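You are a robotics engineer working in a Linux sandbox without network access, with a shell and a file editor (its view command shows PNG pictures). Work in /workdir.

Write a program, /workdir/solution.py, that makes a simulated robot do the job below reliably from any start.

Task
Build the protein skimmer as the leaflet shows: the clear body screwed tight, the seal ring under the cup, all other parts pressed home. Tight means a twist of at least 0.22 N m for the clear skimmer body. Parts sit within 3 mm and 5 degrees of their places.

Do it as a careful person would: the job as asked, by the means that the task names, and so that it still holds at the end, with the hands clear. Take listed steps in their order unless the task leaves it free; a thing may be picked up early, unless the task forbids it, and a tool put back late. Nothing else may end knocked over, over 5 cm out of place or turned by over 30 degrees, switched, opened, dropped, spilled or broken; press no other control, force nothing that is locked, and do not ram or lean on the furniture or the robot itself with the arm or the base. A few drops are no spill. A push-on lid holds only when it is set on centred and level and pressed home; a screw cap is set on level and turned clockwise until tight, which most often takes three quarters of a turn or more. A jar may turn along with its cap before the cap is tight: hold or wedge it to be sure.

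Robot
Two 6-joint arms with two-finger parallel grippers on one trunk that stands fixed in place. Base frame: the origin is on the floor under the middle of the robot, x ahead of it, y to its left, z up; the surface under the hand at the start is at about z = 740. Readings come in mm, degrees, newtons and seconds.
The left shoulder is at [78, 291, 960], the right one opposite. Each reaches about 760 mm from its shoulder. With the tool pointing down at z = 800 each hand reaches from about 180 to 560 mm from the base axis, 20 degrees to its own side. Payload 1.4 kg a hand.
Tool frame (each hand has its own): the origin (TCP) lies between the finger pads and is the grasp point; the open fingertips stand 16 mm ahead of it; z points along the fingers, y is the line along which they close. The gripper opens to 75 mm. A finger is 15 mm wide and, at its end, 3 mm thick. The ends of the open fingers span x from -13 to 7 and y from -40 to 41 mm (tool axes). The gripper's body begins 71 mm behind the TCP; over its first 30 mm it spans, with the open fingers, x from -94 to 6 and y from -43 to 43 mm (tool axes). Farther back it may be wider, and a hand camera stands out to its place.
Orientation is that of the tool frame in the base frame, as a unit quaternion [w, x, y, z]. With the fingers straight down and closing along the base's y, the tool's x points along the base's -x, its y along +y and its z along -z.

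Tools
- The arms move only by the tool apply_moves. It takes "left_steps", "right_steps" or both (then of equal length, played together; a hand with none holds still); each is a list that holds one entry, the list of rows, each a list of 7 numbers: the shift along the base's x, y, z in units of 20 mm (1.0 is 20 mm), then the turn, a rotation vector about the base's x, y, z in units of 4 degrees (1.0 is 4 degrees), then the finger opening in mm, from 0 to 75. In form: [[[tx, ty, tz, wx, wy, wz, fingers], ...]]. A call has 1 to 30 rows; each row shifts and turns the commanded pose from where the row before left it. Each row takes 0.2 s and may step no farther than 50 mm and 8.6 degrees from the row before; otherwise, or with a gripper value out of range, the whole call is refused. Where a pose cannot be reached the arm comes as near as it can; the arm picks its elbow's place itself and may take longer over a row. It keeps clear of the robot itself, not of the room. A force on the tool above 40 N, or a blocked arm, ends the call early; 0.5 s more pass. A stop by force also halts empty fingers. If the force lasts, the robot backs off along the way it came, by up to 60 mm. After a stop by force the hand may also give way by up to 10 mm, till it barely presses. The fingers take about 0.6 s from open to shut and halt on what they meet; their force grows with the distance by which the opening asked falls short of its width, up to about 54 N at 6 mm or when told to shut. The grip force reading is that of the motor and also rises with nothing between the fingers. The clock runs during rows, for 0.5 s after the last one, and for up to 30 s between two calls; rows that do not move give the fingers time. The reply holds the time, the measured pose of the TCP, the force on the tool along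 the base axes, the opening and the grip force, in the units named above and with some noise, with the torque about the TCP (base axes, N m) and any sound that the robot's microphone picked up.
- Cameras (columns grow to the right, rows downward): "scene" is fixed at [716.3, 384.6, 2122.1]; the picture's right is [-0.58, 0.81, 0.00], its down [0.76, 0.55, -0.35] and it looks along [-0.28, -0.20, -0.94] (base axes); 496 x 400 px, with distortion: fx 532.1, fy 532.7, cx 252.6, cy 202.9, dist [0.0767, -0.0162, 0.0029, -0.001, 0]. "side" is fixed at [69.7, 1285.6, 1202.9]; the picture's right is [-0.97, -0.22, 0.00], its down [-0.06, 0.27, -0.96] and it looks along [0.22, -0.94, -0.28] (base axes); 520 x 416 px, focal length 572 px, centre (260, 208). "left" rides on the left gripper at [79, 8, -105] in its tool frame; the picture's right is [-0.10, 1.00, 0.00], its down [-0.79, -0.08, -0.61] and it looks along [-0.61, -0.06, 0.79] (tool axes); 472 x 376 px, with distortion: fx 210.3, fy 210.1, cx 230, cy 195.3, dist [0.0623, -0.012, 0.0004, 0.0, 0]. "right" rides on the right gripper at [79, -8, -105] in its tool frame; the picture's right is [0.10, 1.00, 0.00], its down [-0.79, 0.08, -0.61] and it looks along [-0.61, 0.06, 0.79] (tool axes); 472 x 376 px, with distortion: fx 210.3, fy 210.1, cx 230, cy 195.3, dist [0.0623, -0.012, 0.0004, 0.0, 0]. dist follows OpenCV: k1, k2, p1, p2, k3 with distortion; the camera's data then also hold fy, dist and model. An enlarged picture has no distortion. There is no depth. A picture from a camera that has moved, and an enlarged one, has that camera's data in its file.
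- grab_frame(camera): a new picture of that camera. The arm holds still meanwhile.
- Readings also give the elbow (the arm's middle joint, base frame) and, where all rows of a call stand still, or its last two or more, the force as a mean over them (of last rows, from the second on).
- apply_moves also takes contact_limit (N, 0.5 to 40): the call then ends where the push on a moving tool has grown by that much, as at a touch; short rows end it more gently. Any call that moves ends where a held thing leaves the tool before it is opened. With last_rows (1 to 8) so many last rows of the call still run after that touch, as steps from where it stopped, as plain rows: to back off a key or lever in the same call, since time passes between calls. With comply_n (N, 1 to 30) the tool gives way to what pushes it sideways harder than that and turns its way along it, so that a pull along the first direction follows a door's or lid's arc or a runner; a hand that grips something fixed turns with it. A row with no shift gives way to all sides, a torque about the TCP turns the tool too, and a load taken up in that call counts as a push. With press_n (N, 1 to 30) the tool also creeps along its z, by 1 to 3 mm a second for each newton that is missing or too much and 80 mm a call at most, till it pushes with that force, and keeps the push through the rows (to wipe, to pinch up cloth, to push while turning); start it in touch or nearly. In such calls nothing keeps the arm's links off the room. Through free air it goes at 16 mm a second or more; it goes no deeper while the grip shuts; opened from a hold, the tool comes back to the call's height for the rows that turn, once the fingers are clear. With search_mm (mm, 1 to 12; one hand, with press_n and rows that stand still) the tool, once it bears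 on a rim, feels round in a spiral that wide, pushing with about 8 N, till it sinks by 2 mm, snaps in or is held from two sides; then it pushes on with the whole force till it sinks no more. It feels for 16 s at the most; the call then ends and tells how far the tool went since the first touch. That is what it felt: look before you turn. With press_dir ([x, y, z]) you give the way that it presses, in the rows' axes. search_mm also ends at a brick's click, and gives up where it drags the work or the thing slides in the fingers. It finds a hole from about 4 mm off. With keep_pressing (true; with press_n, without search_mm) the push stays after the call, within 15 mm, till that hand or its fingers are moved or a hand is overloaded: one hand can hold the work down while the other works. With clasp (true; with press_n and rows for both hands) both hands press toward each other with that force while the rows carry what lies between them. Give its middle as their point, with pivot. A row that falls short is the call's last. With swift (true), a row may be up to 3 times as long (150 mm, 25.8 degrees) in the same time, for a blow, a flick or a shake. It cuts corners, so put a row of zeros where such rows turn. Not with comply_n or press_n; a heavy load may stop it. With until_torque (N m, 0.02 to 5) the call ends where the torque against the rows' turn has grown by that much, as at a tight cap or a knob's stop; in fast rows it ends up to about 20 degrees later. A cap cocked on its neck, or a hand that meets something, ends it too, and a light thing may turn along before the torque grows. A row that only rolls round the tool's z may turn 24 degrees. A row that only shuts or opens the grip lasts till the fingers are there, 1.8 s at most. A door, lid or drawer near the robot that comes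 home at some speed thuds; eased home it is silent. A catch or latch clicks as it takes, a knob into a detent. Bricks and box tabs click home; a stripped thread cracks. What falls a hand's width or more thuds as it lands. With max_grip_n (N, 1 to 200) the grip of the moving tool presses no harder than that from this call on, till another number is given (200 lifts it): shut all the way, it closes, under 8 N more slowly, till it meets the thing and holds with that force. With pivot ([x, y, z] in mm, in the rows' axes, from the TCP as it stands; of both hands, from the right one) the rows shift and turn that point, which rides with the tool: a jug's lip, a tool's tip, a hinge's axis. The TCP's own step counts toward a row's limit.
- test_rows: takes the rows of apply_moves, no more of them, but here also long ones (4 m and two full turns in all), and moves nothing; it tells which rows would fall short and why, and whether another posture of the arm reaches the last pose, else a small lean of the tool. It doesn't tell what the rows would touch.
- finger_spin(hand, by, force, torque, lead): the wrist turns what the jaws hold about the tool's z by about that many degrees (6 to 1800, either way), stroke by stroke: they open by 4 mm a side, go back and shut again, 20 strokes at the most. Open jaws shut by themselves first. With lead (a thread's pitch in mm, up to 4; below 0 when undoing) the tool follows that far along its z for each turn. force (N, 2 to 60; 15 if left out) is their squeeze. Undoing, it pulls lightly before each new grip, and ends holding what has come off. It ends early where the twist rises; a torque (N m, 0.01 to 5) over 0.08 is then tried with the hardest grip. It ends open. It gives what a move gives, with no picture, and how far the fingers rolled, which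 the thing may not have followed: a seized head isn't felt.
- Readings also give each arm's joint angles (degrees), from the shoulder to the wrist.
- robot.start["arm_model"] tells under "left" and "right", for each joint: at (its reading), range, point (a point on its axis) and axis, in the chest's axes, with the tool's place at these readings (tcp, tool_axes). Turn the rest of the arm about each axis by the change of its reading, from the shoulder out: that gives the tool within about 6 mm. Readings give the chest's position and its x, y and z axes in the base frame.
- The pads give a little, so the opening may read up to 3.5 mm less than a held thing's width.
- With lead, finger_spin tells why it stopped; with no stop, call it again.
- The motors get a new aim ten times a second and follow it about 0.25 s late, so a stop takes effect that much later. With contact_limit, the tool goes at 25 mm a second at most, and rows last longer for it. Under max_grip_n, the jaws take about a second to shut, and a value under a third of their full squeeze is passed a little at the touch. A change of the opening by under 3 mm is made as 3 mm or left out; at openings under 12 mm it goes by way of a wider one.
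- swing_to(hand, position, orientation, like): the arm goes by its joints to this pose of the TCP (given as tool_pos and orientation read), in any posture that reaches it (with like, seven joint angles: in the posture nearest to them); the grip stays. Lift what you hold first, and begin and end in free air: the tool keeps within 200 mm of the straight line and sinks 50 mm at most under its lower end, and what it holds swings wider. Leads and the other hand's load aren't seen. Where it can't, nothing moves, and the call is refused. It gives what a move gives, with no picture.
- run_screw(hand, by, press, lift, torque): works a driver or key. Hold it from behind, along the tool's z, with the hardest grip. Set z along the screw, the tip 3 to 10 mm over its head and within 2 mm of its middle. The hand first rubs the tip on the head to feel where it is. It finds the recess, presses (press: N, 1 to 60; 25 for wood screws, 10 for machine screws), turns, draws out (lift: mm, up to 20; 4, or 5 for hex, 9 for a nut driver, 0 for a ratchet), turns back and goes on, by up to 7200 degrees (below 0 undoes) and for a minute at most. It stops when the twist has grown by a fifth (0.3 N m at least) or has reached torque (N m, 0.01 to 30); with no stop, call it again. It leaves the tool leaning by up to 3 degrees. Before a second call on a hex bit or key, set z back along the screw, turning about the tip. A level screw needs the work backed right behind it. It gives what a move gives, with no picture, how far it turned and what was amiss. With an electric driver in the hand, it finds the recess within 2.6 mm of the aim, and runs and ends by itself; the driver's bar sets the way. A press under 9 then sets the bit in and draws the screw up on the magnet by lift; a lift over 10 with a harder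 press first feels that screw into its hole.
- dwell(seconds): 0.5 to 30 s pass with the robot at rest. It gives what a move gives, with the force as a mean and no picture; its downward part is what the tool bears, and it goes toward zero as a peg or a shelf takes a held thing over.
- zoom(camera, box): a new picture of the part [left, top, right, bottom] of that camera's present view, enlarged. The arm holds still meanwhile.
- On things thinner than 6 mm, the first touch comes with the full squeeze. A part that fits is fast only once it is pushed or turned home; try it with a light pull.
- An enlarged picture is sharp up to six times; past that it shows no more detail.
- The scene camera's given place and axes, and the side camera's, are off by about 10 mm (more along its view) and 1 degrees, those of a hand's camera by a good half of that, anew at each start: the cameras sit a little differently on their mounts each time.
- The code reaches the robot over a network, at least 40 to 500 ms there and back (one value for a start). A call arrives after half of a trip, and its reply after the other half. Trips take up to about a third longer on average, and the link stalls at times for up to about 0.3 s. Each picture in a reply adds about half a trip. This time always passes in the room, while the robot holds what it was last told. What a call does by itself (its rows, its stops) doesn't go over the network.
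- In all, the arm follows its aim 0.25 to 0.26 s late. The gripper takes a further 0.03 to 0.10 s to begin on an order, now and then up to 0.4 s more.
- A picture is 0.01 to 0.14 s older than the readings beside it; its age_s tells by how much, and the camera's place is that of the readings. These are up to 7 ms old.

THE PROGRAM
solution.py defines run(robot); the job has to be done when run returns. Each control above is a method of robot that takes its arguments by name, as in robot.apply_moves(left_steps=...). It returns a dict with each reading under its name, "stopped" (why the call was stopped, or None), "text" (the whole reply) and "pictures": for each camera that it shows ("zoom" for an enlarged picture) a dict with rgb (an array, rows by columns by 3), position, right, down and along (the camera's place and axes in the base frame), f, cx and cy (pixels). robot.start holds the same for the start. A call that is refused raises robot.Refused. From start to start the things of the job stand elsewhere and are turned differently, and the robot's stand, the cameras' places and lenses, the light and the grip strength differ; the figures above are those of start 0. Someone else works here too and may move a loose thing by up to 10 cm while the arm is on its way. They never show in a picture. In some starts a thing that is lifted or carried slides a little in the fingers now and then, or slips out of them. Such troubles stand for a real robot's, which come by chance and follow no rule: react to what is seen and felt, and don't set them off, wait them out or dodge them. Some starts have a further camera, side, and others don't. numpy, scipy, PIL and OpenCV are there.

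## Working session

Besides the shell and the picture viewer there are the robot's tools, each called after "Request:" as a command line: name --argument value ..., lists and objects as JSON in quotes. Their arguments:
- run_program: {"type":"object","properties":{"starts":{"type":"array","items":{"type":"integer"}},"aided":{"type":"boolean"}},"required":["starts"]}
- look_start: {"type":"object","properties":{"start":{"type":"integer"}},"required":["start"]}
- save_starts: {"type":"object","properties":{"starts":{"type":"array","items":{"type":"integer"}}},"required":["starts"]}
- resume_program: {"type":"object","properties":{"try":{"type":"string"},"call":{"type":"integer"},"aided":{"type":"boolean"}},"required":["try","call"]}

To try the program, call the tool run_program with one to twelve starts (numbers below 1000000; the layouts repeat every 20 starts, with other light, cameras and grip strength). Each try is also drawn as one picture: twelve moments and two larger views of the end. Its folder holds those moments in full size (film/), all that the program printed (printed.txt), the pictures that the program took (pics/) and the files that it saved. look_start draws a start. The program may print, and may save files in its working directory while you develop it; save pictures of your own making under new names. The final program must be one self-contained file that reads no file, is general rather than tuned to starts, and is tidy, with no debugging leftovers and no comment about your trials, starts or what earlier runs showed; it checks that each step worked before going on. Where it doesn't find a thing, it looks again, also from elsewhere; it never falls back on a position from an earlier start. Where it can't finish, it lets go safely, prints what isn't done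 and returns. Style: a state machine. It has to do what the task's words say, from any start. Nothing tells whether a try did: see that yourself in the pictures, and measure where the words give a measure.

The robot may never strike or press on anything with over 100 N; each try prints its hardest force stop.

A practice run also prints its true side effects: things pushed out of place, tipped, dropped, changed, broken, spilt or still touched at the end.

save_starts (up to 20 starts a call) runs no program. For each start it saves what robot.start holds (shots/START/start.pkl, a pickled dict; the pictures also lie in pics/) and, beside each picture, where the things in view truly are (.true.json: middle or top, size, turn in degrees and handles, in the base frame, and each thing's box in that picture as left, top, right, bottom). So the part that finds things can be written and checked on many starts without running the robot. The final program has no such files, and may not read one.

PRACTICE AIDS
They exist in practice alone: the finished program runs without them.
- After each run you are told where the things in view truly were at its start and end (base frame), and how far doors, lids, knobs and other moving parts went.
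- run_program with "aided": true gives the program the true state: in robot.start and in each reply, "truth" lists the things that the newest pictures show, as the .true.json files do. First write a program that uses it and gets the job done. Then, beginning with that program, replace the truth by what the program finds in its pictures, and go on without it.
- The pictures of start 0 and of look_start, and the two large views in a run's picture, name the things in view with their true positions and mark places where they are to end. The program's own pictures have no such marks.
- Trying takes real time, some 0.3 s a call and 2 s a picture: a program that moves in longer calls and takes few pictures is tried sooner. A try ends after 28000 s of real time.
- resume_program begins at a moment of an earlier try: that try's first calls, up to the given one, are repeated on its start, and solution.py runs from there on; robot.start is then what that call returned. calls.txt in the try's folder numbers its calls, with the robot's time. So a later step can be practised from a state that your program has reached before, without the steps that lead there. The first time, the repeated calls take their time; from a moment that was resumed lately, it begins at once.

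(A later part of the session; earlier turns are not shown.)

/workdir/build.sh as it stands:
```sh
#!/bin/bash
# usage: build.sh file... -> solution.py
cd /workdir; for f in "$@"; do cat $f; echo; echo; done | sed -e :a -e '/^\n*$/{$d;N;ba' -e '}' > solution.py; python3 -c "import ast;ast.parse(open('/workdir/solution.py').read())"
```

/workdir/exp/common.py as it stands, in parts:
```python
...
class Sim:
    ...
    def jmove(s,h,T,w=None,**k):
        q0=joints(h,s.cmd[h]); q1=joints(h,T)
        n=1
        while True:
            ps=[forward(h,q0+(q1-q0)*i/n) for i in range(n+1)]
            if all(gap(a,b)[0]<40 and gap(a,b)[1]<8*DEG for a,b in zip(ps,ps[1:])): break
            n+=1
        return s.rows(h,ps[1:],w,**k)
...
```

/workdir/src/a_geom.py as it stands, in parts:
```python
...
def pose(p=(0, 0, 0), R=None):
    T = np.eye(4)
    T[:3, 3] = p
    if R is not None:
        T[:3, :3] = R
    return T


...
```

```bash
cd /workdir && cat src/a_geom.py src/b_solids.py src/c_shapes.py
```

```text
import math

import cv2
import numpy as np
from scipy import ndimage
from scipy.spatial import ConvexHull
from scipy.spatial.transform import Rotation

# ------------------------------------------------------------------ geometry
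# Lengths are in mm, angles in radians, poses are 4 x 4 matrices.

DEG = math.pi / 180
TABLE = 740.0
EX, EY, EZ = np.eye(3)


def vec(*values):
    return np.array(values, float)


def norm(v):
    return float(np.linalg.norm(v))


def unit(v):
    v = np.asarray(v, float)
    return v / np.maximum(np.linalg.norm(v, axis=-1, keepdims=True), 1e-12)


def cross(a, b):
    a, b = np.asarray(a, float), np.asarray(b, float)
    return np.stack([a[..., 1] * b[..., 2] - a[..., 2] * b[..., 1],
                     a[..., 2] * b[..., 0] - a[..., 0] * b[..., 2],
                     a[..., 0] * b[..., 1] - a[..., 1] * b[..., 0]], -1)


def wrap(angle):
    return (angle + math.pi) % (2 * math.pi) - math.pi


def heading(angle):
    return vec(math.cos(angle), math.sin(angle), 0)


def azimuth(v):
    return math.atan2(v[1], v[0])


def angle_between(a, b):
    return math.atan2(norm(cross(a, b)), float(np.dot(a, b)))


def rot(rotvec):
    return cv2.Rodrigues(np.asarray(rotvec, float))[0]


def rotvec(R):
    return Rotation.from_matrix(R[:3, :3]).as_rotvec()


def turn_onto(a, b):
    """The shortest rotation that takes direction a to direction b."""
    return rot(unit(cross(a, b)) * angle_between(a, b))


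def pose(p=(0, 0, 0), R=None):
    T = np.eye(4)
    T[:3, 3] = p
    if R is not None:
        T[:3, :3] = R
    return T


def inv(T):
    return pose(-T[:3, :3].T @ T[:3, 3], T[:3, :3].T)


def at(T, points):
    return np.asarray(points, float) @ T[:3, :3].T + T[:3, 3]


def shifted(T, shift):
    return pose(T[:3, 3] + shift, T[:3, :3])


def turned(T, R, about):
    return pose(about + R @ (T[:3, 3] - about), R @ T[:3, :3])


def standing(x, y, z=TABLE, yaw=0.0):
    return pose((x, y, z), rot(EZ * yaw))


def along_axis(p, axis):
    return pose(p, turn_onto(EZ, unit(axis)))


def blend(A, B, s):
    return pose(A[:3, 3] + s * (B[:3, 3] - A[:3, 3]),
                rot(s * rotvec(B[:3, :3] @ A[:3, :3].T)) @ A[:3, :3])


def gap(A, B):
    """Distance and angle between two poses."""
    return norm(A[:3, 3] - B[:3, 3]), norm(rotvec(B[:3, :3] @ A[:3, :3].T))


def tool_axes(facing, lean):
    """Tool axes with level jaws, the fingers leaning from straight down toward `facing`."""
    return rot(EZ * facing) @ rot(EY * (math.pi - lean))


# ------------------------------------------------------------------ kinematics
# Joints: shoulder yaw, three pitches, wrist yaw, roll.

SHOULDER = {"left": vec(60, 300, 960), "right": vec(60, -300, 960)}
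SHOULDER_OUT, UPPER_ARM, FOREARM, WRIST_LINK = 20.0, 264.0, (245.0, 60.0), 74.0
WRIST_IN_TOOL = vec(-44, 0, -166.3)
JOINT_LOW = vec(-140, -88, 2, -88, -88, -118) * DEG
JOINT_HIGH = vec(140, 118, 175, 88, 88, 118) * DEG


def chain(side, q):
    """The tool's pose, a point on each joint's axis, and these axes."""
    R1 = rot(EZ * q[0])
    R2 = R1 @ rot(EY * q[1])
    R3 = R1 @ rot(EY * (q[1] + q[2] - math.pi / 2))
    R4 = R1 @ rot(EY * (q[1] + q[2] + q[3] - math.pi))
    R5 = R4 @ rot(EX * q[4])
    R6 = R5 @ rot(-EZ * q[5]) @ np.diag([-1.0, 1.0, -1.0])
    p2 = SHOULDER[side] + R1[:, 0] * SHOULDER_OUT
    p3 = p2 + R2[:, 2] * UPPER_ARM
    p4 = p3 + R3 @ vec(FOREARM[0], 0, FOREARM[1])
    wrist = p4 - R4[:, 2] * WRIST_LINK
    points = np.array([SHOULDER[side], p2, p3, p4, wrist, wrist])
    axes = np.array([EZ, R1[:, 1], R1[:, 1], R1[:, 1], R4[:, 0], R6[:, 2]])
    return pose(wrist - R6 @ WRIST_IN_TOOL, R6), points, axes


def forward(side, q):
    return chain(side, q)[0]


def jacobian(side, q):
    """Shift (rows 0 to 2) and turn (rows 3 to 5) of the tool for each joint."""
    T, points, axes = chain(side, q)
    return np.vstack([cross(axes, T[:3, 3] - points).T, axes.T])


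def joints(side, T):
    """Joint angles for a tool pose, without regard to their limits; None beyond the arm's length."""
    w = at(T, WRIST_IN_TOOL) - SHOULDER[side]
    yaw = azimuth(w)
    R = rot(-EZ * yaw) @ T[:3, :3]
    swing = math.asin(max(-1.0, min(1.0, R[1, 2])))
    pitch = math.atan2(-R[0, 2], -R[2, 2])
    x = rot(-EX * swing) @ rot(-EY * pitch) @ R[:, 0]
    roll = math.atan2(x[1], -x[0])
    out = math.hypot(w[0], w[1]) - SHOULDER_OUT + WRIST_LINK * math.sin(pitch)
    up = w[2] + WRIST_LINK * math.cos(pitch)
    fore = math.hypot(*FOREARM)
    c = (out * out + up * up - UPPER_ARM ** 2 - fore ** 2) / (2 * UPPER_ARM * fore)
    if abs(c) > 1:
        return None
    bend = math.acos(c)
    q1 = math.atan2(out, up) - math.atan2(fore * math.sin(bend), UPPER_ARM + fore * c)
    q2 = bend + math.atan2(FOREARM[1], FOREARM[0])
    return vec(yaw, q1, q2, wrap(pitch + math.pi - q1 - q2), swing, roll)


def joint_room(q):
    """How far the nearest joint is from its limit, or the elbow from being stretched."""
    if q is None:
        return -math.pi
    return float(min((q - JOINT_LOW).min(), (JOINT_HIGH - q).min(), (q[2] - 24 * DEG) / 2))
# ------------------------------------------------------------------ solids
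# A shape is a list of solids. A solid gives the edges that an eye sees on it and the hits of rays.

UNKNOWN, BLUE_TOP, WHITE, RED, BLACK, GREY, WOOD, BLUE, CLEAR, MILKY, FINGER = range(11)


def dashes(a, b, spacing):
    """Points strewn along the line from a to b, and its direction at each."""
    n = max(1, int(norm(b - a) / spacing))
    s = (np.arange(n)[:, None] + 0.5) / n
    return a + s * (b - a), np.tile(unit(b - a), (n, 1))


class Lathe:
    """A solid of revolution. Its profile of (radius, height) runs outward, up and back in."""

    def __init__(self, colour, profile, place=None, fitted=True):
        self.colour, self.fitted = colour, fitted
        self.place = np.eye(4) if place is None else place
        self.a = np.array(profile, float)
        self.b = np.roll(self.a, -1, 0)
        step = unit(self.b - self.a)
        self.normals = np.c_[step[:, 1], -step[:, 0]]
        self.corners = self.a[((step * np.roll(step, 1, 0)).sum(1) < 0.85) & (self.a[:, 0] > 0)]
        low, high = self.a[:, 1].min(), self.a[:, 1].max()
        self.middle = vec(0, 0, (low + high) / 2)
        self.bound = math.hypot(self.a[:, 0].max(), (high - low) / 2)

    def edges(self, eye, spacing):
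        found = []
        for r, z in self.corners:
            t = np.linspace(0, 2 * math.pi, max(12, int(2 * math.pi * r / spacing)), endpoint=False)
            found.append((np.c_[r * np.cos(t), r * np.sin(t), 0 * t + z],
                          np.c_[-np.sin(t), np.cos(t), 0 * t]))
        for a, b, n in zip(self.a, self.b, self.normals):
            if n[0] < 0.3 or b[1] - a[1] < 2:
                continue
            c = (a[0] + n[1] / n[0] * (a[1] - eye[2])) / max(math.hypot(eye[0], eye[1]), 1e-6)
            for sign in (-1, 1) if abs(c) < 1 else ():
                out = heading(azimuth(eye) + sign * math.acos(c))
                found.append(dashes(out * a[0] + EZ * a[1], out * b[0] + EZ * b[1], spacing))
        return found

    def hits(self, eye, rays):
        (r0, z0), (r1, z1) = self.a.T, self.b.T
        flat = np.abs(z1 - z0) < 1e-6
        slope = (r1 - r0) / np.where(flat, 1, z1 - z0)
        r_eye = r0 + slope * (eye[2] - z0)
        dx, dy, dz = rays.T[:, :, None]
        qa = dx * dx + dy * dy - (slope * dz) ** 2
        qb = eye[0] * dx + eye[1] * dy - r_eye * slope * dz
        square = qb * qb - qa * (eye[0] ** 2 + eye[1] ** 2 - r_eye ** 2)
        with np.errstate(all="ignore"):
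            t = np.where(flat, (z0 - eye[2]) / dz, (-qb - np.sign(self.normals[:, 0]) * np.sqrt(square)) / qa)
            x, y, z = eye[0] + t * dx, eye[1] + t * dy, eye[2] + t * dz
            r = np.hypot(x, y)
            inside = np.where(flat, (r - r0) * (r - r1) <= 0, (z - z0) * (z - z1) <= 0)
        t = np.where(inside & (t > 0), t, np.inf)
        face = t.argmin(1)
        t = t.min(1)
        out = unit((eye + np.where(np.isfinite(t), t, 0)[:, None] * rays) * vec(1, 1, 0))
        return t, out * self.normals[face, :1] + EZ * self.normals[face, 1:]


class Block:
    """The convex hull of some points. A rounded one shows its outline only."""

    def __init__(self, colour, points, rounded=False, fitted=True):
        self.colour, self.rounded, self.fitted = colour, rounded, fitted
        self.place = np.eye(4)
        self.points = np.array(points, float)
        hull = ConvexHull(self.points)
        self.planes = hull.equations
        self.seams = [(np.delete(hull.simplices[f], k), f, g)
                      for f, around in enumerate(hull.neighbors) for k, g in enumerate(around)
                      if f < g and self.planes[f, :3] @ self.planes[g, :3] < 0.9999]
        self.middle = self.points.mean(0)
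        self.bound = np.linalg.norm(self.points - self.middle, axis=1).max()

    def edges(self, eye, spacing):
        front = self.planes @ np.r_[eye, 1] > 0
        found = []
        for ends, f, g in self.seams:
            a, b = self.points[ends]
            crease = front[f] and not self.rounded and self.planes[f, :3] @ self.planes[g, :3] < 0.85
            if (front[f] != front[g] or crease) and norm(b - a) > 2.5:
                found.append(dashes(a, b, spacing))
        return found

    def hits(self, eye, rays):
        rate = rays @ self.planes[:, :3].T
        with np.errstate(all="ignore"):
            t = -(self.planes @ np.r_[eye, 1]) / rate
        entering = np.where(rate < 0, t, -np.inf)
        enter, leave = entering.max(1), np.where(rate > 0, t, np.inf).min(1)
        return np.where((enter < leave) & (enter > 0), enter, np.inf), self.planes[entering.argmax(1), :3]


def box(colour, low, high, rounding=0.0, fitted=True):
    low, high = np.array(low, float), np.array(high, float)
    signs = np.array([(x, y, z) for x in (-1, 1) for y in (-1, 1) for z in (-1, 1)])
    core = (low + high) / 2 + signs * ((high - low) / 2 - rounding)
    if not rounding:
        return Block(colour, core, fitted=fitted)
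    bulge = np.vstack([np.eye(3), (1 - np.eye(3)) / math.sqrt(2)]) * rounding
    return Block(colour, np.vstack([core + signs * b for b in bulge]), rounded=True, fitted=fitted)


class Thing:
    """A shape at a pose."""

    def __init__(self, shape, T):
        self.shape, self.T = shape, T

    @property
    def origin(self):
        return self.T[:3, 3]

    @property
    def axis(self):
        return self.T[:3, 2]


def cast(things, eye, rays):
    """Distance, colour and upward part of the normal where each ray first meets something opaque."""
    with np.errstate(all="ignore"):
        far = np.where(rays[:, 2] < -0.05, (TABLE - 0.5 - eye[2]) / rays[:, 2], np.inf)
    colour = np.where(np.isfinite(far), BLUE_TOP, UNKNOWN)
    up = np.ones(len(rays))
    far = far + 30
    for thing in things:
        for solid in thing.shape:
            if solid.colour == CLEAR:
                continue
            T = thing.T @ solid.place
            to = at(T, solid.middle) - eye
            near = np.flatnonzero(to @ to - (rays @ to) ** 2 < solid.bound ** 2)
            if len(near):
                t, normal = solid.hits(at(inv(T), eye), rays[near] @ T[:3, :3])
                first = t < far[near]
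                near = near[first]
                far[near], colour[near], up[near] = t[first], solid.colour, normal[first] @ T[2, :3]
    return far, colour, up
# ------------------------------------------------------------------ the parts
# Each round part has its origin in the middle of the end that goes down, and z along its axis.

PUMP_X, DRAIN_X = -66.0, 68.1
RING_X, TUBE_X = -30.0, 52.0

SHAPES = {
    "base": [
        box(WHITE, (-92, -50, 0), (92, 50, 10), 2.4),
        Lathe(WHITE, [(0, 10), (39.2, 10), (39.2, 31.5), (33.6, 31.5), (33.6, 41.7), (32.3, 43), (29.9, 43),
                      (29.9, 32), (10, 32), (10, 45.8), (5, 45.8), (5, 58.6), (3.6, 60), (0, 60)]),
        Lathe(WHITE, [(0, 10), (14, 10), (14, 42), (11.5, 42), (10.2, 40.6), (10.2, 26), (0, 26)],
              pose((DRAIN_X, 0, 0))),
        Lathe(WHITE, [(0, 34), (10, 34), (10, 55), (0, 55)], along_axis((0, 0, 21), EX), fitted=False),
        box(BLACK, (-90, -24.9, 9.8), (-42.3, 24.9, 47.9), 4.4),
        Lathe(GREY, [(0, 48), (9, 48), (9, 66), (5.7, 66), (4.5, 64.7), (4.5, 49), (0, 49)], pose((PUMP_X, 0, 0)))],
    "holder": [
        box(WOOD, (-75, -38, 0), (75, 38, 10)),
        box(WOOD, (-63, 9, 10), (3, 14.5, 19), fitted=False),
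        box(WOOD, (-63, -14.5, 10), (3, -9, 19), fitted=False),
        Lathe(WOOD, [(5.3, 10), (11.7, 10), (11.7, 28), (5.3, 28)], pose((TUBE_X, 0, 0)))],
    "plate": [Lathe(RED, [(5.3, 0), (27, 0), (28, 1.2), (28, 4), (9, 4), (9, 20), (5.3, 20)])],
    "body": [
        Lathe(WHITE, [(34.3, 0), (39, 0), (39, 12.7), (34.3, 12.7)]),
        Lathe(WHITE, [(19, 112), (24.5, 112), (24.5, 117), (19, 117)]),
        Lathe(CLEAR, [(0, 12.7), (37.3, 12.7), (37.3, 42), (19.1, 100), (18.3, 112), (18.3, 135), (0, 135)])],
    "ring": [Lathe(BLACK, [(22 + 2.1 * math.sin(a), 2 - 2.1 * math.cos(a))
                           for a in np.arange(22.5, 360, 45) * DEG])],
    "cup": [
        Lathe(RED, [(18.6, 0), (24.1, 0), (24.1, 14.5), (18.6, 14.5)]),
        Lathe(MILKY, [(0, 14.5), (29.5, 14.5), (29.5, 61.6), (26.45, 61.6), (26.45, 17.5), (0, 17.5)])],
    "lid": [Lathe(RED, [(0, 0), (25.6, 0), (25.6, 6.6), (29.5, 6.6), (29.5, 9.3), (6.5, 9.3), (6.5, 26), (0, 26)])],
    "pipe": [Lathe(GREY, [(7.5, 0), (10, 0), (10, 115), (7.5, 115)])],
    "knob": [Lathe(RED, [(10.3, 0.6), (14, 0.6), (14, 25.3), (12.5, 26.8), (0, 26.8), (0, 16), (10.3, 16)])],
    "tube": [Lathe(BLUE, [(2, 0), (3.9, 0), (3.9, 100), (2, 100)])],
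    "muffler": [
        Lathe(WHITE, [(4.3, 14), (4.3, 1.2), (5.5, 0), (11.5, 0), (13, 1.5), (13, 38.1), (0, 38.1), (0, 14)]),
        Lathe(BLACK, [(0, 38.1), (13, 38.1), (13, 40.6), (11.6, 42), (0, 42)])],
}


def finger_shape(opening):
    shape = [box(FINGER, (-94, -48, -101), (6, 48, -66), fitted=False)]
    for sign in (1, -1):
        tip, knee, root, rail = ([(x, sign * (opening / 2 + y), z) for x in xs for y in ys] for z, xs, ys in (
            (16, (-5, 6.5), (0.15, 2.6)), (-11, (-28, 6.5), (0.3, 6.9)),
            (-50, (-60, 6.5), (2.7, 22)), (-68, (-94, 6.5), (2.7, 23.5))))
        shape += [Block(FINGER, tip + knee, rounded=True), Block(FINGER, knee + root, rounded=True),
                  Block(FINGER, root + rail, fitted=False)]
    return shape
```

```bash
cd /workdir && cat src/d_vision.py exp/common.py exp/dev.py exp/e3.py
```

```text
# ------------------------------------------------------------------ pictures and edge fitting

# Colours as multiples of the table's red, green and blue.
COLOURS = np.array([(1, 1, 1), (1, 1, 1), (2.35, 1.7, 1.25), (2.1, 0.36, 0.26), (0.45, 0.33, 0.25),
                    (0.85, 0.68, 0.56), (2.2, 1.3, 0.65), (0.35, 0.62, 1.05), (1.2, 1.12, 1.03),
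                    (1.28, 1.17, 1.1), (0.5, 0.37, 0.28)])
LIGHTNESS = unit(vec(1, 0.6, 0.3))


def shaded(colour, up):
    """The look of faces whose normals point upward by so much."""
    depth = np.where(colour == MILKY, 0.1, 0.32)
    return COLOURS[colour] * (1 - depth * (1 - np.maximum(up, -0.4)))[:, None]


def table_colour(rgb):
    """The usual colour of the bluish pixels."""
    pixels = cv2.blur(rgb, (5, 5))[::4, ::4].reshape(-1, 3).astype(float) + 1
    blueness = pixels[:, 2] / pixels[:, 0]
    usable = (pixels[:, 2] > 35) & (pixels[:, 2] < 1.7 * pixels[:, 1])
    chosen = usable & (blueness > 0.85 * np.percentile(blueness[usable], 90)) if usable.any() else ~usable
    return np.median(pixels[chosen], 0)


class View:
    """A picture as from a pinhole camera at pose T, in multiples of the table's colour."""

    def __init__(self, picture, table=None):
        rgb = np.ascontiguousarray(picture["rgb"])
        self.f, self.centre = picture["f"], vec(picture["cx"], picture["cy"])
        if picture.get("dist") is not None:
            K = np.array([[self.f, 0, self.centre[0]], [0, self.f, self.centre[1]], [0, 0, 1]])
            lens = K.copy()
            lens[1, 1] = picture.get("fy", self.f)
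            maps = cv2.initUndistortRectifyMap(lens, np.asarray(picture["dist"], float), None, K,
                                               rgb.shape[1::-1], cv2.CV_32FC1)
            rgb = cv2.remap(rgb, *maps, cv2.INTER_LINEAR, borderMode=cv2.BORDER_REPLICATE)
        u, _, v = np.linalg.svd(np.column_stack([picture["right"], picture["down"], picture["along"]]))
        self.T = pose(picture["position"], u @ v)
        self.rgb = rgb
        self.size = vec(*rgb.shape[1::-1])
        self.table = table_colour(rgb) if table is None else table
        self.image = (rgb / self.table).astype(np.float32)
        self.blurred = {}

    @property
    def origin(self):
        return self.T[:3, 3]

    def project(self, points):
        p = at(inv(self.T), points)
        return self.centre + self.f * p[..., :2] / np.maximum(p[..., 2:], 1.0)

    def rays(self, pixels):
        p = (np.asarray(pixels, float) - self.centre) / self.f
        return unit(np.concatenate([p, np.ones_like(p[..., :1])], -1)) @ self.T[:3, :3].T

    def on_level(self, pixels, z):
        rays = self.rays(pixels)
        return self.origin + rays * (z - self.origin[2]) / np.minimum(rays[..., 2:], -1e-3)

    def shows(self, pixels, margin=2):
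        return ((pixels >= margin) & (pixels <= self.size - 1 - margin)).all(-1)

    def sample(self, pixels, blur):
        if blur not in self.blurred:
            self.blurred[blur] = cv2.GaussianBlur(self.image, (0, 0), blur)
        return cv2.remap(self.blurred[blur], pixels.astype(np.float32), None, cv2.INTER_LINEAR,
                         borderMode=cv2.BORDER_REPLICATE)


class Outline:
    """The edges of one thing that a view should show, and the change of colour across each."""

    def __init__(self, view, thing, world, spacing=5.0, side=1.5):
        self.view, self.thing = view, thing
        eye = view.origin
        spacing *= norm(thing.origin - eye) / view.f
        parts = [(at(T, p), t @ T[:3, :3].T, np.full(len(p), solid.colour))
                 for solid in thing.shape if solid.fitted for T in [thing.T @ solid.place]
                 for p, t in solid.edges(at(inv(T), eye), spacing)]
        points, tangents, colours = (np.concatenate(c) for c in zip(*parts))
        pixels = view.project(points)
        along = view.project(points + tangents * 0.1) - pixels
        distance = np.linalg.norm(points - eye, axis=1)
        keep = view.shows(pixels) & (np.linalg.norm(along, axis=1) * distance > 0.025 * view.f)
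        keep[keep] = cast(world, eye, view.rays(pixels[keep]))[0] > distance[keep] - 0.6
        points, pixels, colours = points[keep], pixels[keep], colours[keep]
        normals = unit(along[keep])[:, ::-1] * vec(-1, 1)
        (_, c0, up0), (_, c1, up1) = (cast(world, eye, view.rays(pixels + s * normals)) for s in (-side, side))
        a, b = shaded(c0, up0), shaded(c1, up1)
        spread = 0.06 * (a[:, :, None] * a[:, None] + b[:, :, None] * b[:, None]) + 0.03 * np.eye(3)
        probe = unit(np.linalg.solve(spread, (b - a)[:, :, None])[:, :, 0])
        faint = np.isin(c0, (MILKY, BLUE_TOP)) & np.isin(c1, (MILKY, BLUE_TOP))
        probe[faint] = np.sign(b - a)[faint, :1] * LIGHTNESS
        contrast = (probe * (b - a)).sum(1)
        clear = colours == CLEAR
        unsigned = clear | (c0 == UNKNOWN) | (c1 == UNKNOWN)
        probe[unsigned] = LIGHTNESS
        contrast[unsigned] = np.where(clear[unsigned], 0.2, 0.5)
        own = np.where(clear, c0 == c1, (c0 == colours) | (c1 == colours))
        keep = own & (contrast > 0.11) & (((c0 != FINGER) & (c1 != FINGER)) | (colours == FINGER))
        self.local = at(inv(thing.T), points[keep])
        self.normals, self.probe, self.contrast = normals[keep], probe[keep], contrast[keep]
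        self.unsigned = unsigned[keep]
        self.trust = np.where(unsigned | (c0 == c1), 0.5, 1.0)[keep]

    def __len__(self):
        return len(self.local)

    def points(self):
        return at(self.thing.T, self.local)

    def pixels(self):
        return self.view.project(self.points())

    def steps(self, pixels, blur):
        """How much of the expected step in colour shows at these pixels (one row for each edge point)."""
        across = self.normals[:, None] * blur
        step = self.view.sample(pixels + across, blur) - self.view.sample(pixels - across, blur)
        step = (step * self.probe[:, None]).sum(2) / (0.55 * self.contrast[:, None])
        return np.where(self.unsigned[:, None], np.abs(step), step)

    def scores(self, shifts, blur):
        """How well the outline suits the picture when moved by each of these shifts (0 to 1)."""
        if len(self) < 8:
            return np.zeros(len(shifts))
        steps = np.clip(self.steps(self.pixels()[:, None] + shifts, blur), -0.2, 0.8) / 0.8
        return self.trust @ steps / self.trust.sum()

    def search(self, reach):
        """Finds up to three edges in the picture across from each edge point."""
        pixels = self.pixels()
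        offsets = np.arange(-reach - 1, reach + 1.5)
        line = pixels[:, None] + offsets[:, None] * self.normals[:, None]
        along = self.normals[:, None, ::-1] * vec(1.5, -1.5)
        steps = sum(self.steps(line + k * along, 0.9) for k in (-1, 0, 1)) / 3
        before, middle, after = steps[:, :-2], steps[:, 1:-1], steps[:, 2:]
        peaks = np.where((middle > before) & (middle >= after) & (middle > 0.15), middle, 0)
        where = offsets[1:-1] + 0.5 * (before - after) / np.minimum(before - 2 * middle + after, -1e-6)
        best = np.argsort(-peaks * np.exp(-0.5 * (offsets[1:-1] / reach) ** 2), 1)[:, :3]
        self.strength = np.minimum(np.take_along_axis(peaks, best, 1), 1.0)
        self.found = np.take_along_axis(where, best, 1) + (pixels * self.normals).sum(1)[:, None]

    def misfit(self, slack):
        """Each point's distance from its likeliest edge, and the weight that this deserves."""
        misses = self.found - (self.pixels() * self.normals).sum(1)[:, None]
        weights = self.strength / (1 + (misses / slack) ** 2) ** 2
        best = weights.argmax(1)[:, None]
        return np.take_along_axis(misses, best, 1)[:, 0], np.take_along_axis(weights, best, 1)[:, 0] * self.trust

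    def slopes(self):
        """Change of each point's place along its normal, in pixels, for a shift of that point."""
        p = at(inv(self.view.T), self.points())
        depth = np.c_[self.normals, -(self.normals * p[:, :2]).sum(1) / p[:, 2]]
        return (depth * self.view.f / p[:, 2:]) @ self.view.T[:3, :3].T

    def support(self):
        """The share of the outline that has an edge right on it."""
        if len(self) < 8:
            return 0.0
        misses = self.found - (self.pixels() * self.normals).sum(1)[:, None]
        return float(self.trust @ ((np.abs(misses) < 1.3) & (self.strength > 0.2)).any(1) / self.trust.sum())


class Freedom:
    """Lets some things or views move as one, about a pivot, with given spreads of shift and turn."""

    def __init__(self, members, shift, turn, pivot=None, axes=None):
        self.members = members
        self.pivot = np.array(members[0].origin if pivot is None else pivot)
        self.basis = np.kron(np.eye(2), np.eye(3) if axes is None else axes) \
            * np.r_[np.broadcast_to(shift, 3), np.broadcast_to(turn, 3)]
        self.used = np.zeros(6)
        self.spread = self.basis @ self.basis.T

    def move(self, amount):
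        self.used += amount
        self.displace(self.basis @ amount)

    def displace(self, twist):
        for member in self.members:
            member.T = shifted(turned(member.T, rot(twist[3:]), self.pivot), twist[:3])
        self.pivot = self.pivot + twist[:3]


def fit(pairs, world, freedoms, reaches=(10, 5, 3)):
    """Moves what is free till the outlines of the (view, thing) pairs lie on the pictures' edges."""
    for reach in reaches:
        outlines = [Outline(view, thing, world) for view, thing in pairs]
        seen = [o for o in outlines if len(o) >= 8]
        for outline in seen:
            outline.search(reach)
        for slack in np.geomspace(reach * 0.7, max(0.9, reach * 0.2), 5):
            H = np.eye(6 * len(freedoms))
            g = -np.concatenate([f.used for f in freedoms])
            for outline in seen:
                misses, weights = outline.misfit(slack)
                points, slopes = outline.points(), outline.slopes()
                J = np.hstack([((outline.thing in f.members) - (outline.view in f.members))
                               * np.c_[slopes, cross(points - f.pivot, slopes)] @ f.basis for f in freedoms])
                weights = weights / (1.5 * max(1.0, slack / 2)) ** 2
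                H += J.T @ (J * weights[:, None])
                g += J.T @ (misses * weights)
            for freedom, amount in zip(freedoms, np.linalg.solve(H, g).reshape(-1, 6)):
                freedom.move(amount)
    spread = np.linalg.inv(H)
    for k, freedom in enumerate(freedoms):
        freedom.spread = freedom.basis @ spread[6 * k:6 * k + 6, 6 * k:6 * k + 6] @ freedom.basis.T
    return [outline.support() for outline in outlines]


def best_shift(view, things, world, reach):
    """The shift in pixels, up to `reach`, that lays the things' outlines best on the picture, and its score."""
    stride = max(2, round(reach / 14))
    grid = np.arange(-reach, reach + 1, stride)
    shifts = np.stack(np.meshgrid(grid, grid), -1).reshape(-1, 2).astype(float)
    outlines = [Outline(view, thing, world, spacing=8, side=stride) for thing in things]
    total = max(sum(len(o) for o in outlines), 1)
    scores = sum(o.scores(shifts, float(stride)) * len(o) / total for o in outlines)
    scores = scores * (1 - 0.15 * (shifts ** 2).sum(1) / reach ** 2)
    return shifts[scores.argmax()], float(scores.max())
import pickle, time
np.set_printoptions(precision=2,suppress=True,linewidth=170)
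def read_pose(r,side):
    w,x,y,z=r[side+'_orientation']
    return pose(r[side+'_tool_pos'],Rotation.from_quat([x,y,z,w]).as_matrix())
class Sim:
    def __init__(s,robot):
        s.robot=robot; s.r=robot.start; s.log=[]
        s.cmd={h:read_pose(s.r,h) for h in ('left','right')}
        s.w={h:75 for h in s.cmd}
        s.truth={t['name']:t for t in robot.start.get('truth',[])}
    def T(s,h): return read_pose(s.r,h)
    def rows(s,h,poses,w=None,**k):
        if w is not None: s.w[h]=w
        rows=[]; c=s.cmd[h]
        for P in poses:
            rows.append([*((P[:3,3]-c[:3,3])/20),*(rotvec(P[:3,:3]@c[:3,:3].T)/DEG/4),s.w[h]]); c=P
        rows=[[float(x) for x in r] for r in rows]
        for i in range(0,len(rows),30):
            s.r=s.robot.apply_moves(**{h+'_steps':[rows[i:i+30]]},**k)
            if s.r['stopped']: print('STOP',s.r['stopped']); break
        s.cmd[h]=c
        return s.r
    def line(s,h,T,step=25,w=None,**k):
        d,a=gap(s.cmd[h],T); n=max(1,int(math.ceil(max(d/step,a/DEG/7))))
        return s.rows(h,[blend(s.cmd[h],T,(i+1)/n) for i in range(n)],w,**k)
    def jmove(s,h,T,w=None,**k):
        q0=joints(h,s.cmd[h]); q1=joints(h,T)
        n=1
        while True:
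            ps=[forward(h,q0+(q1-q0)*i/n) for i in range(n+1)]
            if all(gap(a,b)[0]<40 and gap(a,b)[1]<8*DEG for a,b in zip(ps,ps[1:])): break
            n+=1
        return s.rows(h,ps[1:],w,**k)
    def shot(s,cam,box=None,tag=''):
        r=s.robot.grab_frame(camera=cam) if box is None else s.robot.zoom(camera=cam,box=[int(round(b)) for b in box])
        p=dict(r['pictures'][cam if box is None else 'zoom'])
        p.update(cam=cam,tag=tag,reading={k:v for k,v in s.r.items() if k not in('pictures','text')},cmd={h:c.copy() for h,c in s.cmd.items()},truth=r.get('truth'))
        s.log.append(p); return p
    def save(s): pickle.dump(s.log,open('log.pkl','wb'))
# offline helpers
import glob, os, json, pickle, time, sys
for _f in sorted(glob.glob('/workdir/src/[a-y]_*.py')): exec(compile(open(_f).read(),_f,'exec'))
exec(open('/workdir/exp/common.py').read())
def draw(view,things,world=None,scale=2,crop=None):
    world=things if world is None else world
    im=cv2.resize(np.clip(view.rgb*(150/view.table.max()),0,255).astype(np.uint8),None,fx=scale,fy=scale,interpolation=cv2.INTER_CUBIC)
    for t in things:
        o=Outline(view,t,world,spacing=4)
        for p,tr in zip(o.pixels(),o.trust):
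            cv2.circle(im,(int(((p[0]+.5)*scale-.5)*16),int(((p[1]+.5)*scale-.5)*16)),14,(0,255,0) if tr==1 else (255,255,0),-1,cv2.LINE_AA,4)
    return im
def sheet(ims,cols,name='/workdir/tmp/a.png'):
    h=max(i.shape[0] for i in ims); w=max(i.shape[1] for i in ims)
    ims=[cv2.copyMakeBorder(i,0,h-i.shape[0],0,w-i.shape[1],0) for i in ims]
    while len(ims)%cols: ims.append(ims[0]*0)
    cv2.imwrite(name,np.vstack([np.hstack(ims[i:i+cols]) for i in range(0,len(ims),cols)])[:,:,::-1])
def aim_view(view,things,world,reach):
    sh,sc=best_shift(view,things,world,reach)
    u=view.project(things[0].origin)
    view.T=turned(view.T,turn_onto(view.rays(u+sh),view.rays(u)),view.origin)
    return sh,sc
def calibrate(make,params,items,iters=3,reaches=(4,3),fixed=(),prior=1.5,verbose=True):
    """items: (view, thing, extra world, freedom factory); thing.shape is set from make(params)"""
    names=[n for n in params if n not in fixed]; p0=dict(params)
    for it in range(iters):
        shape=make(params); H=np.eye(len(names))/prior**2; g=np.array([(p0[n]-params[n])/prior**2 for n in names]); sup=[]
        alts=[make({**params,n:params[n]+0.02}) for n in names]
        for view,thing,extra,mk in items:
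            if hasattr(thing,'w'): shape=make(params,thing.w); alts=[make({**params,n:params[n]+0.02},thing.w) for n in names]
            thing.shape=shape; world=[thing]+extra
            fr=mk(view,thing); sup+=fit([(view,thing)],world,[fr],reaches)
            o=Outline(view,thing,world,spacing=3)
            if len(o)<10: continue
            o.search(reaches[-1]); m,w=o.misfit(1.5); sl=o.slopes(); pts=o.points()
            Jp=np.c_[sl,cross(pts-fr.pivot,sl)]@fr.basis*(1 if thing in fr.members else -1)
            sp=3*norm(thing.origin-view.origin)/view.f
            def allpts(sh):
                return [ (at(T,p),t@T[:3,:3].T) for s in sh if s.fitted for T in [thing.T@s.place] for p,t in s.edges(at(inv(T),view.origin),sp)]
            A=allpts(shape); P=np.vstack([a[0] for a in A])
            from scipy.spatial import cKDTree
            idx=cKDTree(P).query(pts)[1]; J=[]
            for alt in alts:
                B=allpts(alt)
                if len(B)==len(A) and all(len(a[0])==len(b[0]) for a,b in zip(A,B)): D=np.vstack([b[0] for b in B])[idx]-pts
                else:
                    Q=np.vstack([b[0] for b in B]); D=Q[cKDTree(Q).query(pts)[1]]-pts
                j=(D*sl).sum(1)/0.02
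                j[np.abs(j)>3*np.linalg.norm(sl,axis=1)]=0
                J.append(j)
            J=np.array(J).T; w=w/2
            Hpp=Jp.T@(Jp*w[:,None])+np.eye(6); Hps=Jp.T@(J*w[:,None])
            H+=J.T@(J*w[:,None])-Hps.T@np.linalg.solve(Hpp,Hps)
            g+=J.T@(m*w)-Hps.T@np.linalg.solve(Hpp,Jp.T@(m*w)-fr.used)
        d=np.linalg.solve(H,g); sd=np.sqrt(np.diag(np.linalg.inv(H)))
        for n,x in zip(names,d): params[n]=params[n]+float(x)
        if verbose: print('support',np.mean(sup).round(3),np.min(sup).round(3),'step',np.abs(d).max().round(2))
    print({n:round(params[n],2) for n in params}); print('weak',[(n,round(float(s),2)) for n,s in zip(names,sd) if s>0.15])
    for view,thing,*_ in items: thing.shape=make(params,thing.w) if hasattr(thing,'w') else make(params)
    return params
OFF={'left':vec(0.17,-0.67,1.48,-1.57,-2.02,6.06)*DEG,'right':vec(-1.36,2.56,-2.84,5.02,-0.4,0.79)*DEG}
def cmd_for(h,T): return forward(h,joints(h,T)-OFF[h])
def run(robot):
    s=Sim(robot)
    for h in ('left','right'):
        s.jmove(h,pose((480,430 if h=='left' else -450,960),tool_axes(0,10*DEG)))
        s.shot(h,tag='full')
        for w in (75,45,16,0):
            s.line(h,s.cmd[h],w=w); s.shot(h,[110,110,350,300],'finger')
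        s.line(h,s.cmd[h],w=75)
    # settle tests
    h='left'; rng=np.random.default_rng(0)
    for mode in range(4):
      for k in range(3):
        T=pose(vec(400,250,930)+rng.uniform(-40,40,3),tool_axes(rng.uniform(-.7,.2),rng.uniform(0,.6)))
        s.jmove(h,T); q=joints(h,T); e0=(joints(h,s.T(h))-q)/DEG
        band=vec(.4,1.1,.9,.8,.6,.5)*DEG
        amps=[[1.3,-1.1,.9,-.7,.5,-.3,0],[1.5,1.5,-1.2,-1.2,.9,.9,-.6,-.6,.3,.3,0],[2,-1.8,1.6,-1.4,1.2,-1,.8,-.6,.4,-.2,0],[1.5,-1.5]*3+[1.2,-1.2]*2+[1,-1,.8,-.8,.5,-.5,0]][mode]
        s.rows(h,[forward(h,q+a*band) for a in amps])
        print(mode,'before',e0,'after',(joints(h,s.T(h))-q)/DEG,s.T(h)[:3,3]-T[:3,3],s.r[h+'_ft_force'])
    s.jmove(h,pose((330,450,960),tool_axes(0,0)))
    h='right'
    def base():
        s.shot('scene'); t=[t for t in s.log[-1]['truth'] if t['name']=='skimmer base'][0]; print(t); return standing(*t['centre'][:2],yaw=t['yaw']*DEG)
    B=base(); G=pose(at(B,(-66,0,38)),tool_axes(azimuth(B[:3,0]),0))
    s.jmove(h,cmd_for(h,shifted(G,EZ*90))); s.line(h,s.cmd[h]); B=base(); G=pose(at(B,(-66,0,38)),tool_axes(azimuth(B[:3,0]),0))
    s.line(h,cmd_for(h,shifted(G,EZ*50)))
    s.line(h,cmd_for(h,shifted(G,EZ*4)),step=10); s.shot(h,tag='pre')
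    r=s.line(h,s.cmd[h],w=0); print(r['text'])
    s.line(h,shifted(s.cmd[h],EZ*40),step=10); r=robot.dwell(seconds=1); print(r['text']); base()
    B2=standing(360,-130,yaw=85*DEG); G2=B2@inv(B)@G
    s.line(h,cmd_for(h,shifted(G2,EZ*40)),step=15); base()
    r=s.line(h,cmd_for(h,shifted(G2,EZ*0)),step=8); print(r['text'])
    s.line(h,s.cmd[h],w=75); s.line(h,shifted(s.cmd[h],EZ*120)); base()
    s.save()
```

```bash
cd /workdir && python3 - <<'E'
s=open('exp/e3.py').read()
a=s.index("    # settle tests"); b=s.index("    s.jmove(h,pose((330,450,960)")
s=s[:a]+"    h='left'\n"+s[b:]
open('exp/e3.py','w').write(s)
E
./build.sh src/a_geom.py exp/common.py exp/e3.py; ls runs/006_start4; cat runs/006_start4/printed.txt | head -30
```

```text
calls.txt
film
film.png
pics
printed.txt
solution.py
0 before [ 0.23  0.59 -0.64  0.57  0.24 -0.2 ] after [ 0.01  0.07  0.34 -0.12  0.14  0.2 ] [-1.36  0.82 -2.08] [0.7, -0.7, 0.0]
0 before [-0.24  0.78  0.39 -0.3  -0.26  0.4 ] after [-0.18  0.09  0.06 -0.12  0.25 -0.24] [ 0.08 -0.63 -0.76] [1.7, 0.2, 0.5]
0 before [ 0.25 -0.68  0.82 -0.55  0.58 -0.25] after [ 0.02  0.16 -0.05  0.13  0.09 -0.07] [-0.27  0.38 -0.89] [2.4, -0.1, 0.2]
1 before [-0.22  0.6  -0.36 -0.38 -0.24  0.14] after [-0.15 -0.17  0.51 -0.29  0.13  0.13] [-1.25 -0.25 -1.42] [1.1, -0.3, -0.6]
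1 before [ 0.36  0.58 -0.32  0.05 -0.53  0.75] after [-0.05  0.18 -0.11  0.1   0.16  0.12] [ 0.13  0.26 -0.45] [-0.4, 1.3, -1.5]
1 before [ 0.06 -0.55  0.93 -0.75  0.02 -0.14] after [-0.22 -0.1   0.28  0.03  0.29 -0.01] [-1.39 -0.38 -0.97] [-0.7, -0.7, 1.2]
Traceback (most recent call last):
  File "solution.py", line 238, in run
    s.rows(h,[forward(h,q+a*band) for a in amps])
    ~~~~~~^^^^^^^^^^^^^^^^^^^^^^^^^^^^^^^^^^^^^^^
  File "solution.py", line 197, in rows
    s.r=s.robot.apply_moves(**{h+'_steps':[rows[i:i+30]]},**k)
        ~~~~~~~~~~~~~~~~~~~^^^^^^^^^^^^^^^^^^^^^^^^^^^^^^^^^^^
Refused: row 2 steps farther than a row can; nothing moved
```

View /workdir/start0/pics/000_scene.png

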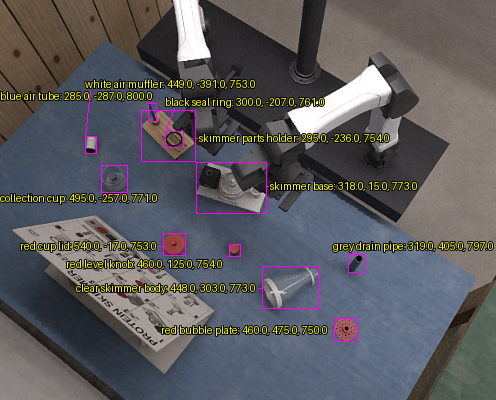

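Request:
run_program --starts '[4]' --aided true

```text
start 4: the program ran to its end; ended at 44 s after 40 calls; force stops 0; side effects: none; picture: runs/007_start4/film.png
truly, at the start (base frame, mm): skimmer base middle [433.0, -98.0, 773.0], turned 140.0 degrees; black seal ring middle [568.0, -265.0, 761.0], turned -86.0 degrees; red bubble plate middle [357.0, 70.0, 750.0], turned 113.0 degrees; clear skimmer body middle [495.0, 140.0, 773.0], turned -146.0 degrees; collection cup middle [610.0, -559.0, 771.0], turned 111.0 degrees; red cup lid middle [616.0, -19.0, 753.0], turned 91.0 degrees; grey drain pipe middle [546.0, 332.0, 797.0], turned -74.0 degrees; red level knob middle [377.0, 150.0, 754.0], turned 29.0 degrees; blue air tube middle [573.0, -347.0, 800.0], turned -86.0 degrees; white air muffler middle [374.0, -437.0, 753.0], turned -169.0 degrees
truly, at the end (base frame, mm): skimmer base middle [350.0, -133.0, 773.0], turned 85.0 degrees; black seal ring middle [568.0, -265.0, 761.0], turned -86.0 degrees; red bubble plate middle [357.0, 70.0, 750.0], turned 113.0 degrees; clear skimmer body middle [495.0, 140.0, 773.0], turned -146.0 degrees; collection cup middle [610.0, -559.0, 771.0], turned 111.0 degrees; red cup lid middle [616.0, -19.0, 753.0], turned 91.0 degrees; grey drain pipe middle [546.0, 332.0, 797.0], turned -74.0 degrees; red level knob middle [377.0, 150.0, 754.0], turned 29.0 degrees; blue air tube middle [573.0, -347.0, 800.0], turned -86.0 degrees; white air muffler middle [374.0, -437.0, 753.0], turned -169.0 degrees; skimmer parts holder middle [570.0, -295.0, 754.0], turned -86.0 degrees
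, 1212.0]
right_tool_pos: [488.4, -124.9, 795.8]
right_orientation: [-0.032, 0.944, -0.326, 0.028]
right_ft_force: [-1.6, -0.6, 2.9]
right_mean force: [-1.74, -0.61, 1.9]
right_ft_torque: [-0.15, 0.37, 0.0]
right_width: 50.4
right_grasp_force: 51.0
right_joint angles: [27.1, 43.1, 0.0, 88.8, 43.3, 89.8, -114.8]
right_elbow: [237.9, -209.0, 1153.0]
right joints allow a turn about the tool's z of: [240.0, 0.0]
chest position: [-0.0, -0.1, 960.1]
chest axes: [[1.0, 0.0, 0.0], [0.0, 1.0, 0.0], [0.0, 0.0, 1.0]]
time_s: 35.1
left_tool_pos: [330.4, 448.0, 958.0]
left_orientation: [-0.003, -0.001, 1.0, -0.003]
left_ft_force: [3.1, 0.9, 0.5]
left_mean force: [3.03, 1.04, 0.74]
left_ft_torque: [-0.03, -0.02, 0.01]
left_width: 75.0
left_grasp_force: 0.1
left_joint angles: [-25.3, 17.1, 0.0, 89.9, 73.5, 89.9, -25.2]
left_elbow: [147.9, 341.9, 1212.0]
right_tool_pos: [484.0, -127.2, 805.8]
right_orientation: [-0.022, 0.944, -0.328, 0.013]
right_ft_force: [1.0, 1.2, -8.0]
right_mean force: [0.66, 0.38, -7.26]
right_ft_torque: [0.05, -0.3, -0.09]
right_width: 50.0
right_grasp_force: 48.7
right_joint angles: [26.9, 42.5, 0.0, 86.9, 47.7, 89.3, -114.7]
right_elbow: [237.2, -210.0, 1155.0]
chest position: [0.1, -0.1, 960.1]
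chest axes: [[1.0, 0.0, -0.0001], [0.0, 1.0, 0.0], [0.0001, 0.0, 1.0]]
{'name': 'skimmer base', 'centre': [430.0, -98.0, 778.0], 'size': [184.0, 100.0, 66.0], 'yaw': 139.0, 'tilt': 4, 'foot_top_z': [739.0, 818.0]}
{'name': 'skimmer base', 'centre': [353.0, -131.0, 782.0], 'size': [184.0, 100.0, 66.0], 'yaw': 86.0, 'tilt': 6, 'foot_top_z': [739.0, 825.0]}
time_s: 40.2
left_tool_pos: [330.4, 447.9, 958.0]
left_orientation: [-0.003, -0.001, 1.0, -0.003]
left_ft_force: [3.4, 0.9, 0.9]
left_ft_torque: [-0.02, 0.01, 0.02]
left_width: 75.0
left_grasp_force: 0.1
left_joint angles: [-25.3, 17.1, 0.0, 89.9, 73.5, 89.9, -25.2]
left_elbow: [147.9, 341.9, 1212.0]
right_tool_pos: [349.0, -188.3, 792.3]
right_orientation: [0.022, -0.694, 0.72, 0.004]
right_ft_force: [-4.8, -2.2, 9.4]
right_ft_torque: [0.55, -0.36, 0.24]
right_width: 50.0
right_grasp_force: 48.1
right_joint angles: [27.6, 24.7, 0.0, 120.2, 32.9, 88.9, -60.2]
right_elbow: [176.2, -238.9, 1200.2]
right joints allow a turn about the tool's z of: [190.0, -50.0]
chest position: [-0.2, -0.1, 960.1]
chest axes: [[1.0, 0.0, 0.0002], [0.0, 1.0, 0.0], [-0.0002, 0.0, 1.0]]
{'name': 'skimmer base', 'centre': [350.0, -133.0, 773.0], 'size': [184.0, 100.0, 66.0], 'yaw': 85.0, 'tilt': 0, 'foot_top_z': [740.0, 806.0]}
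```

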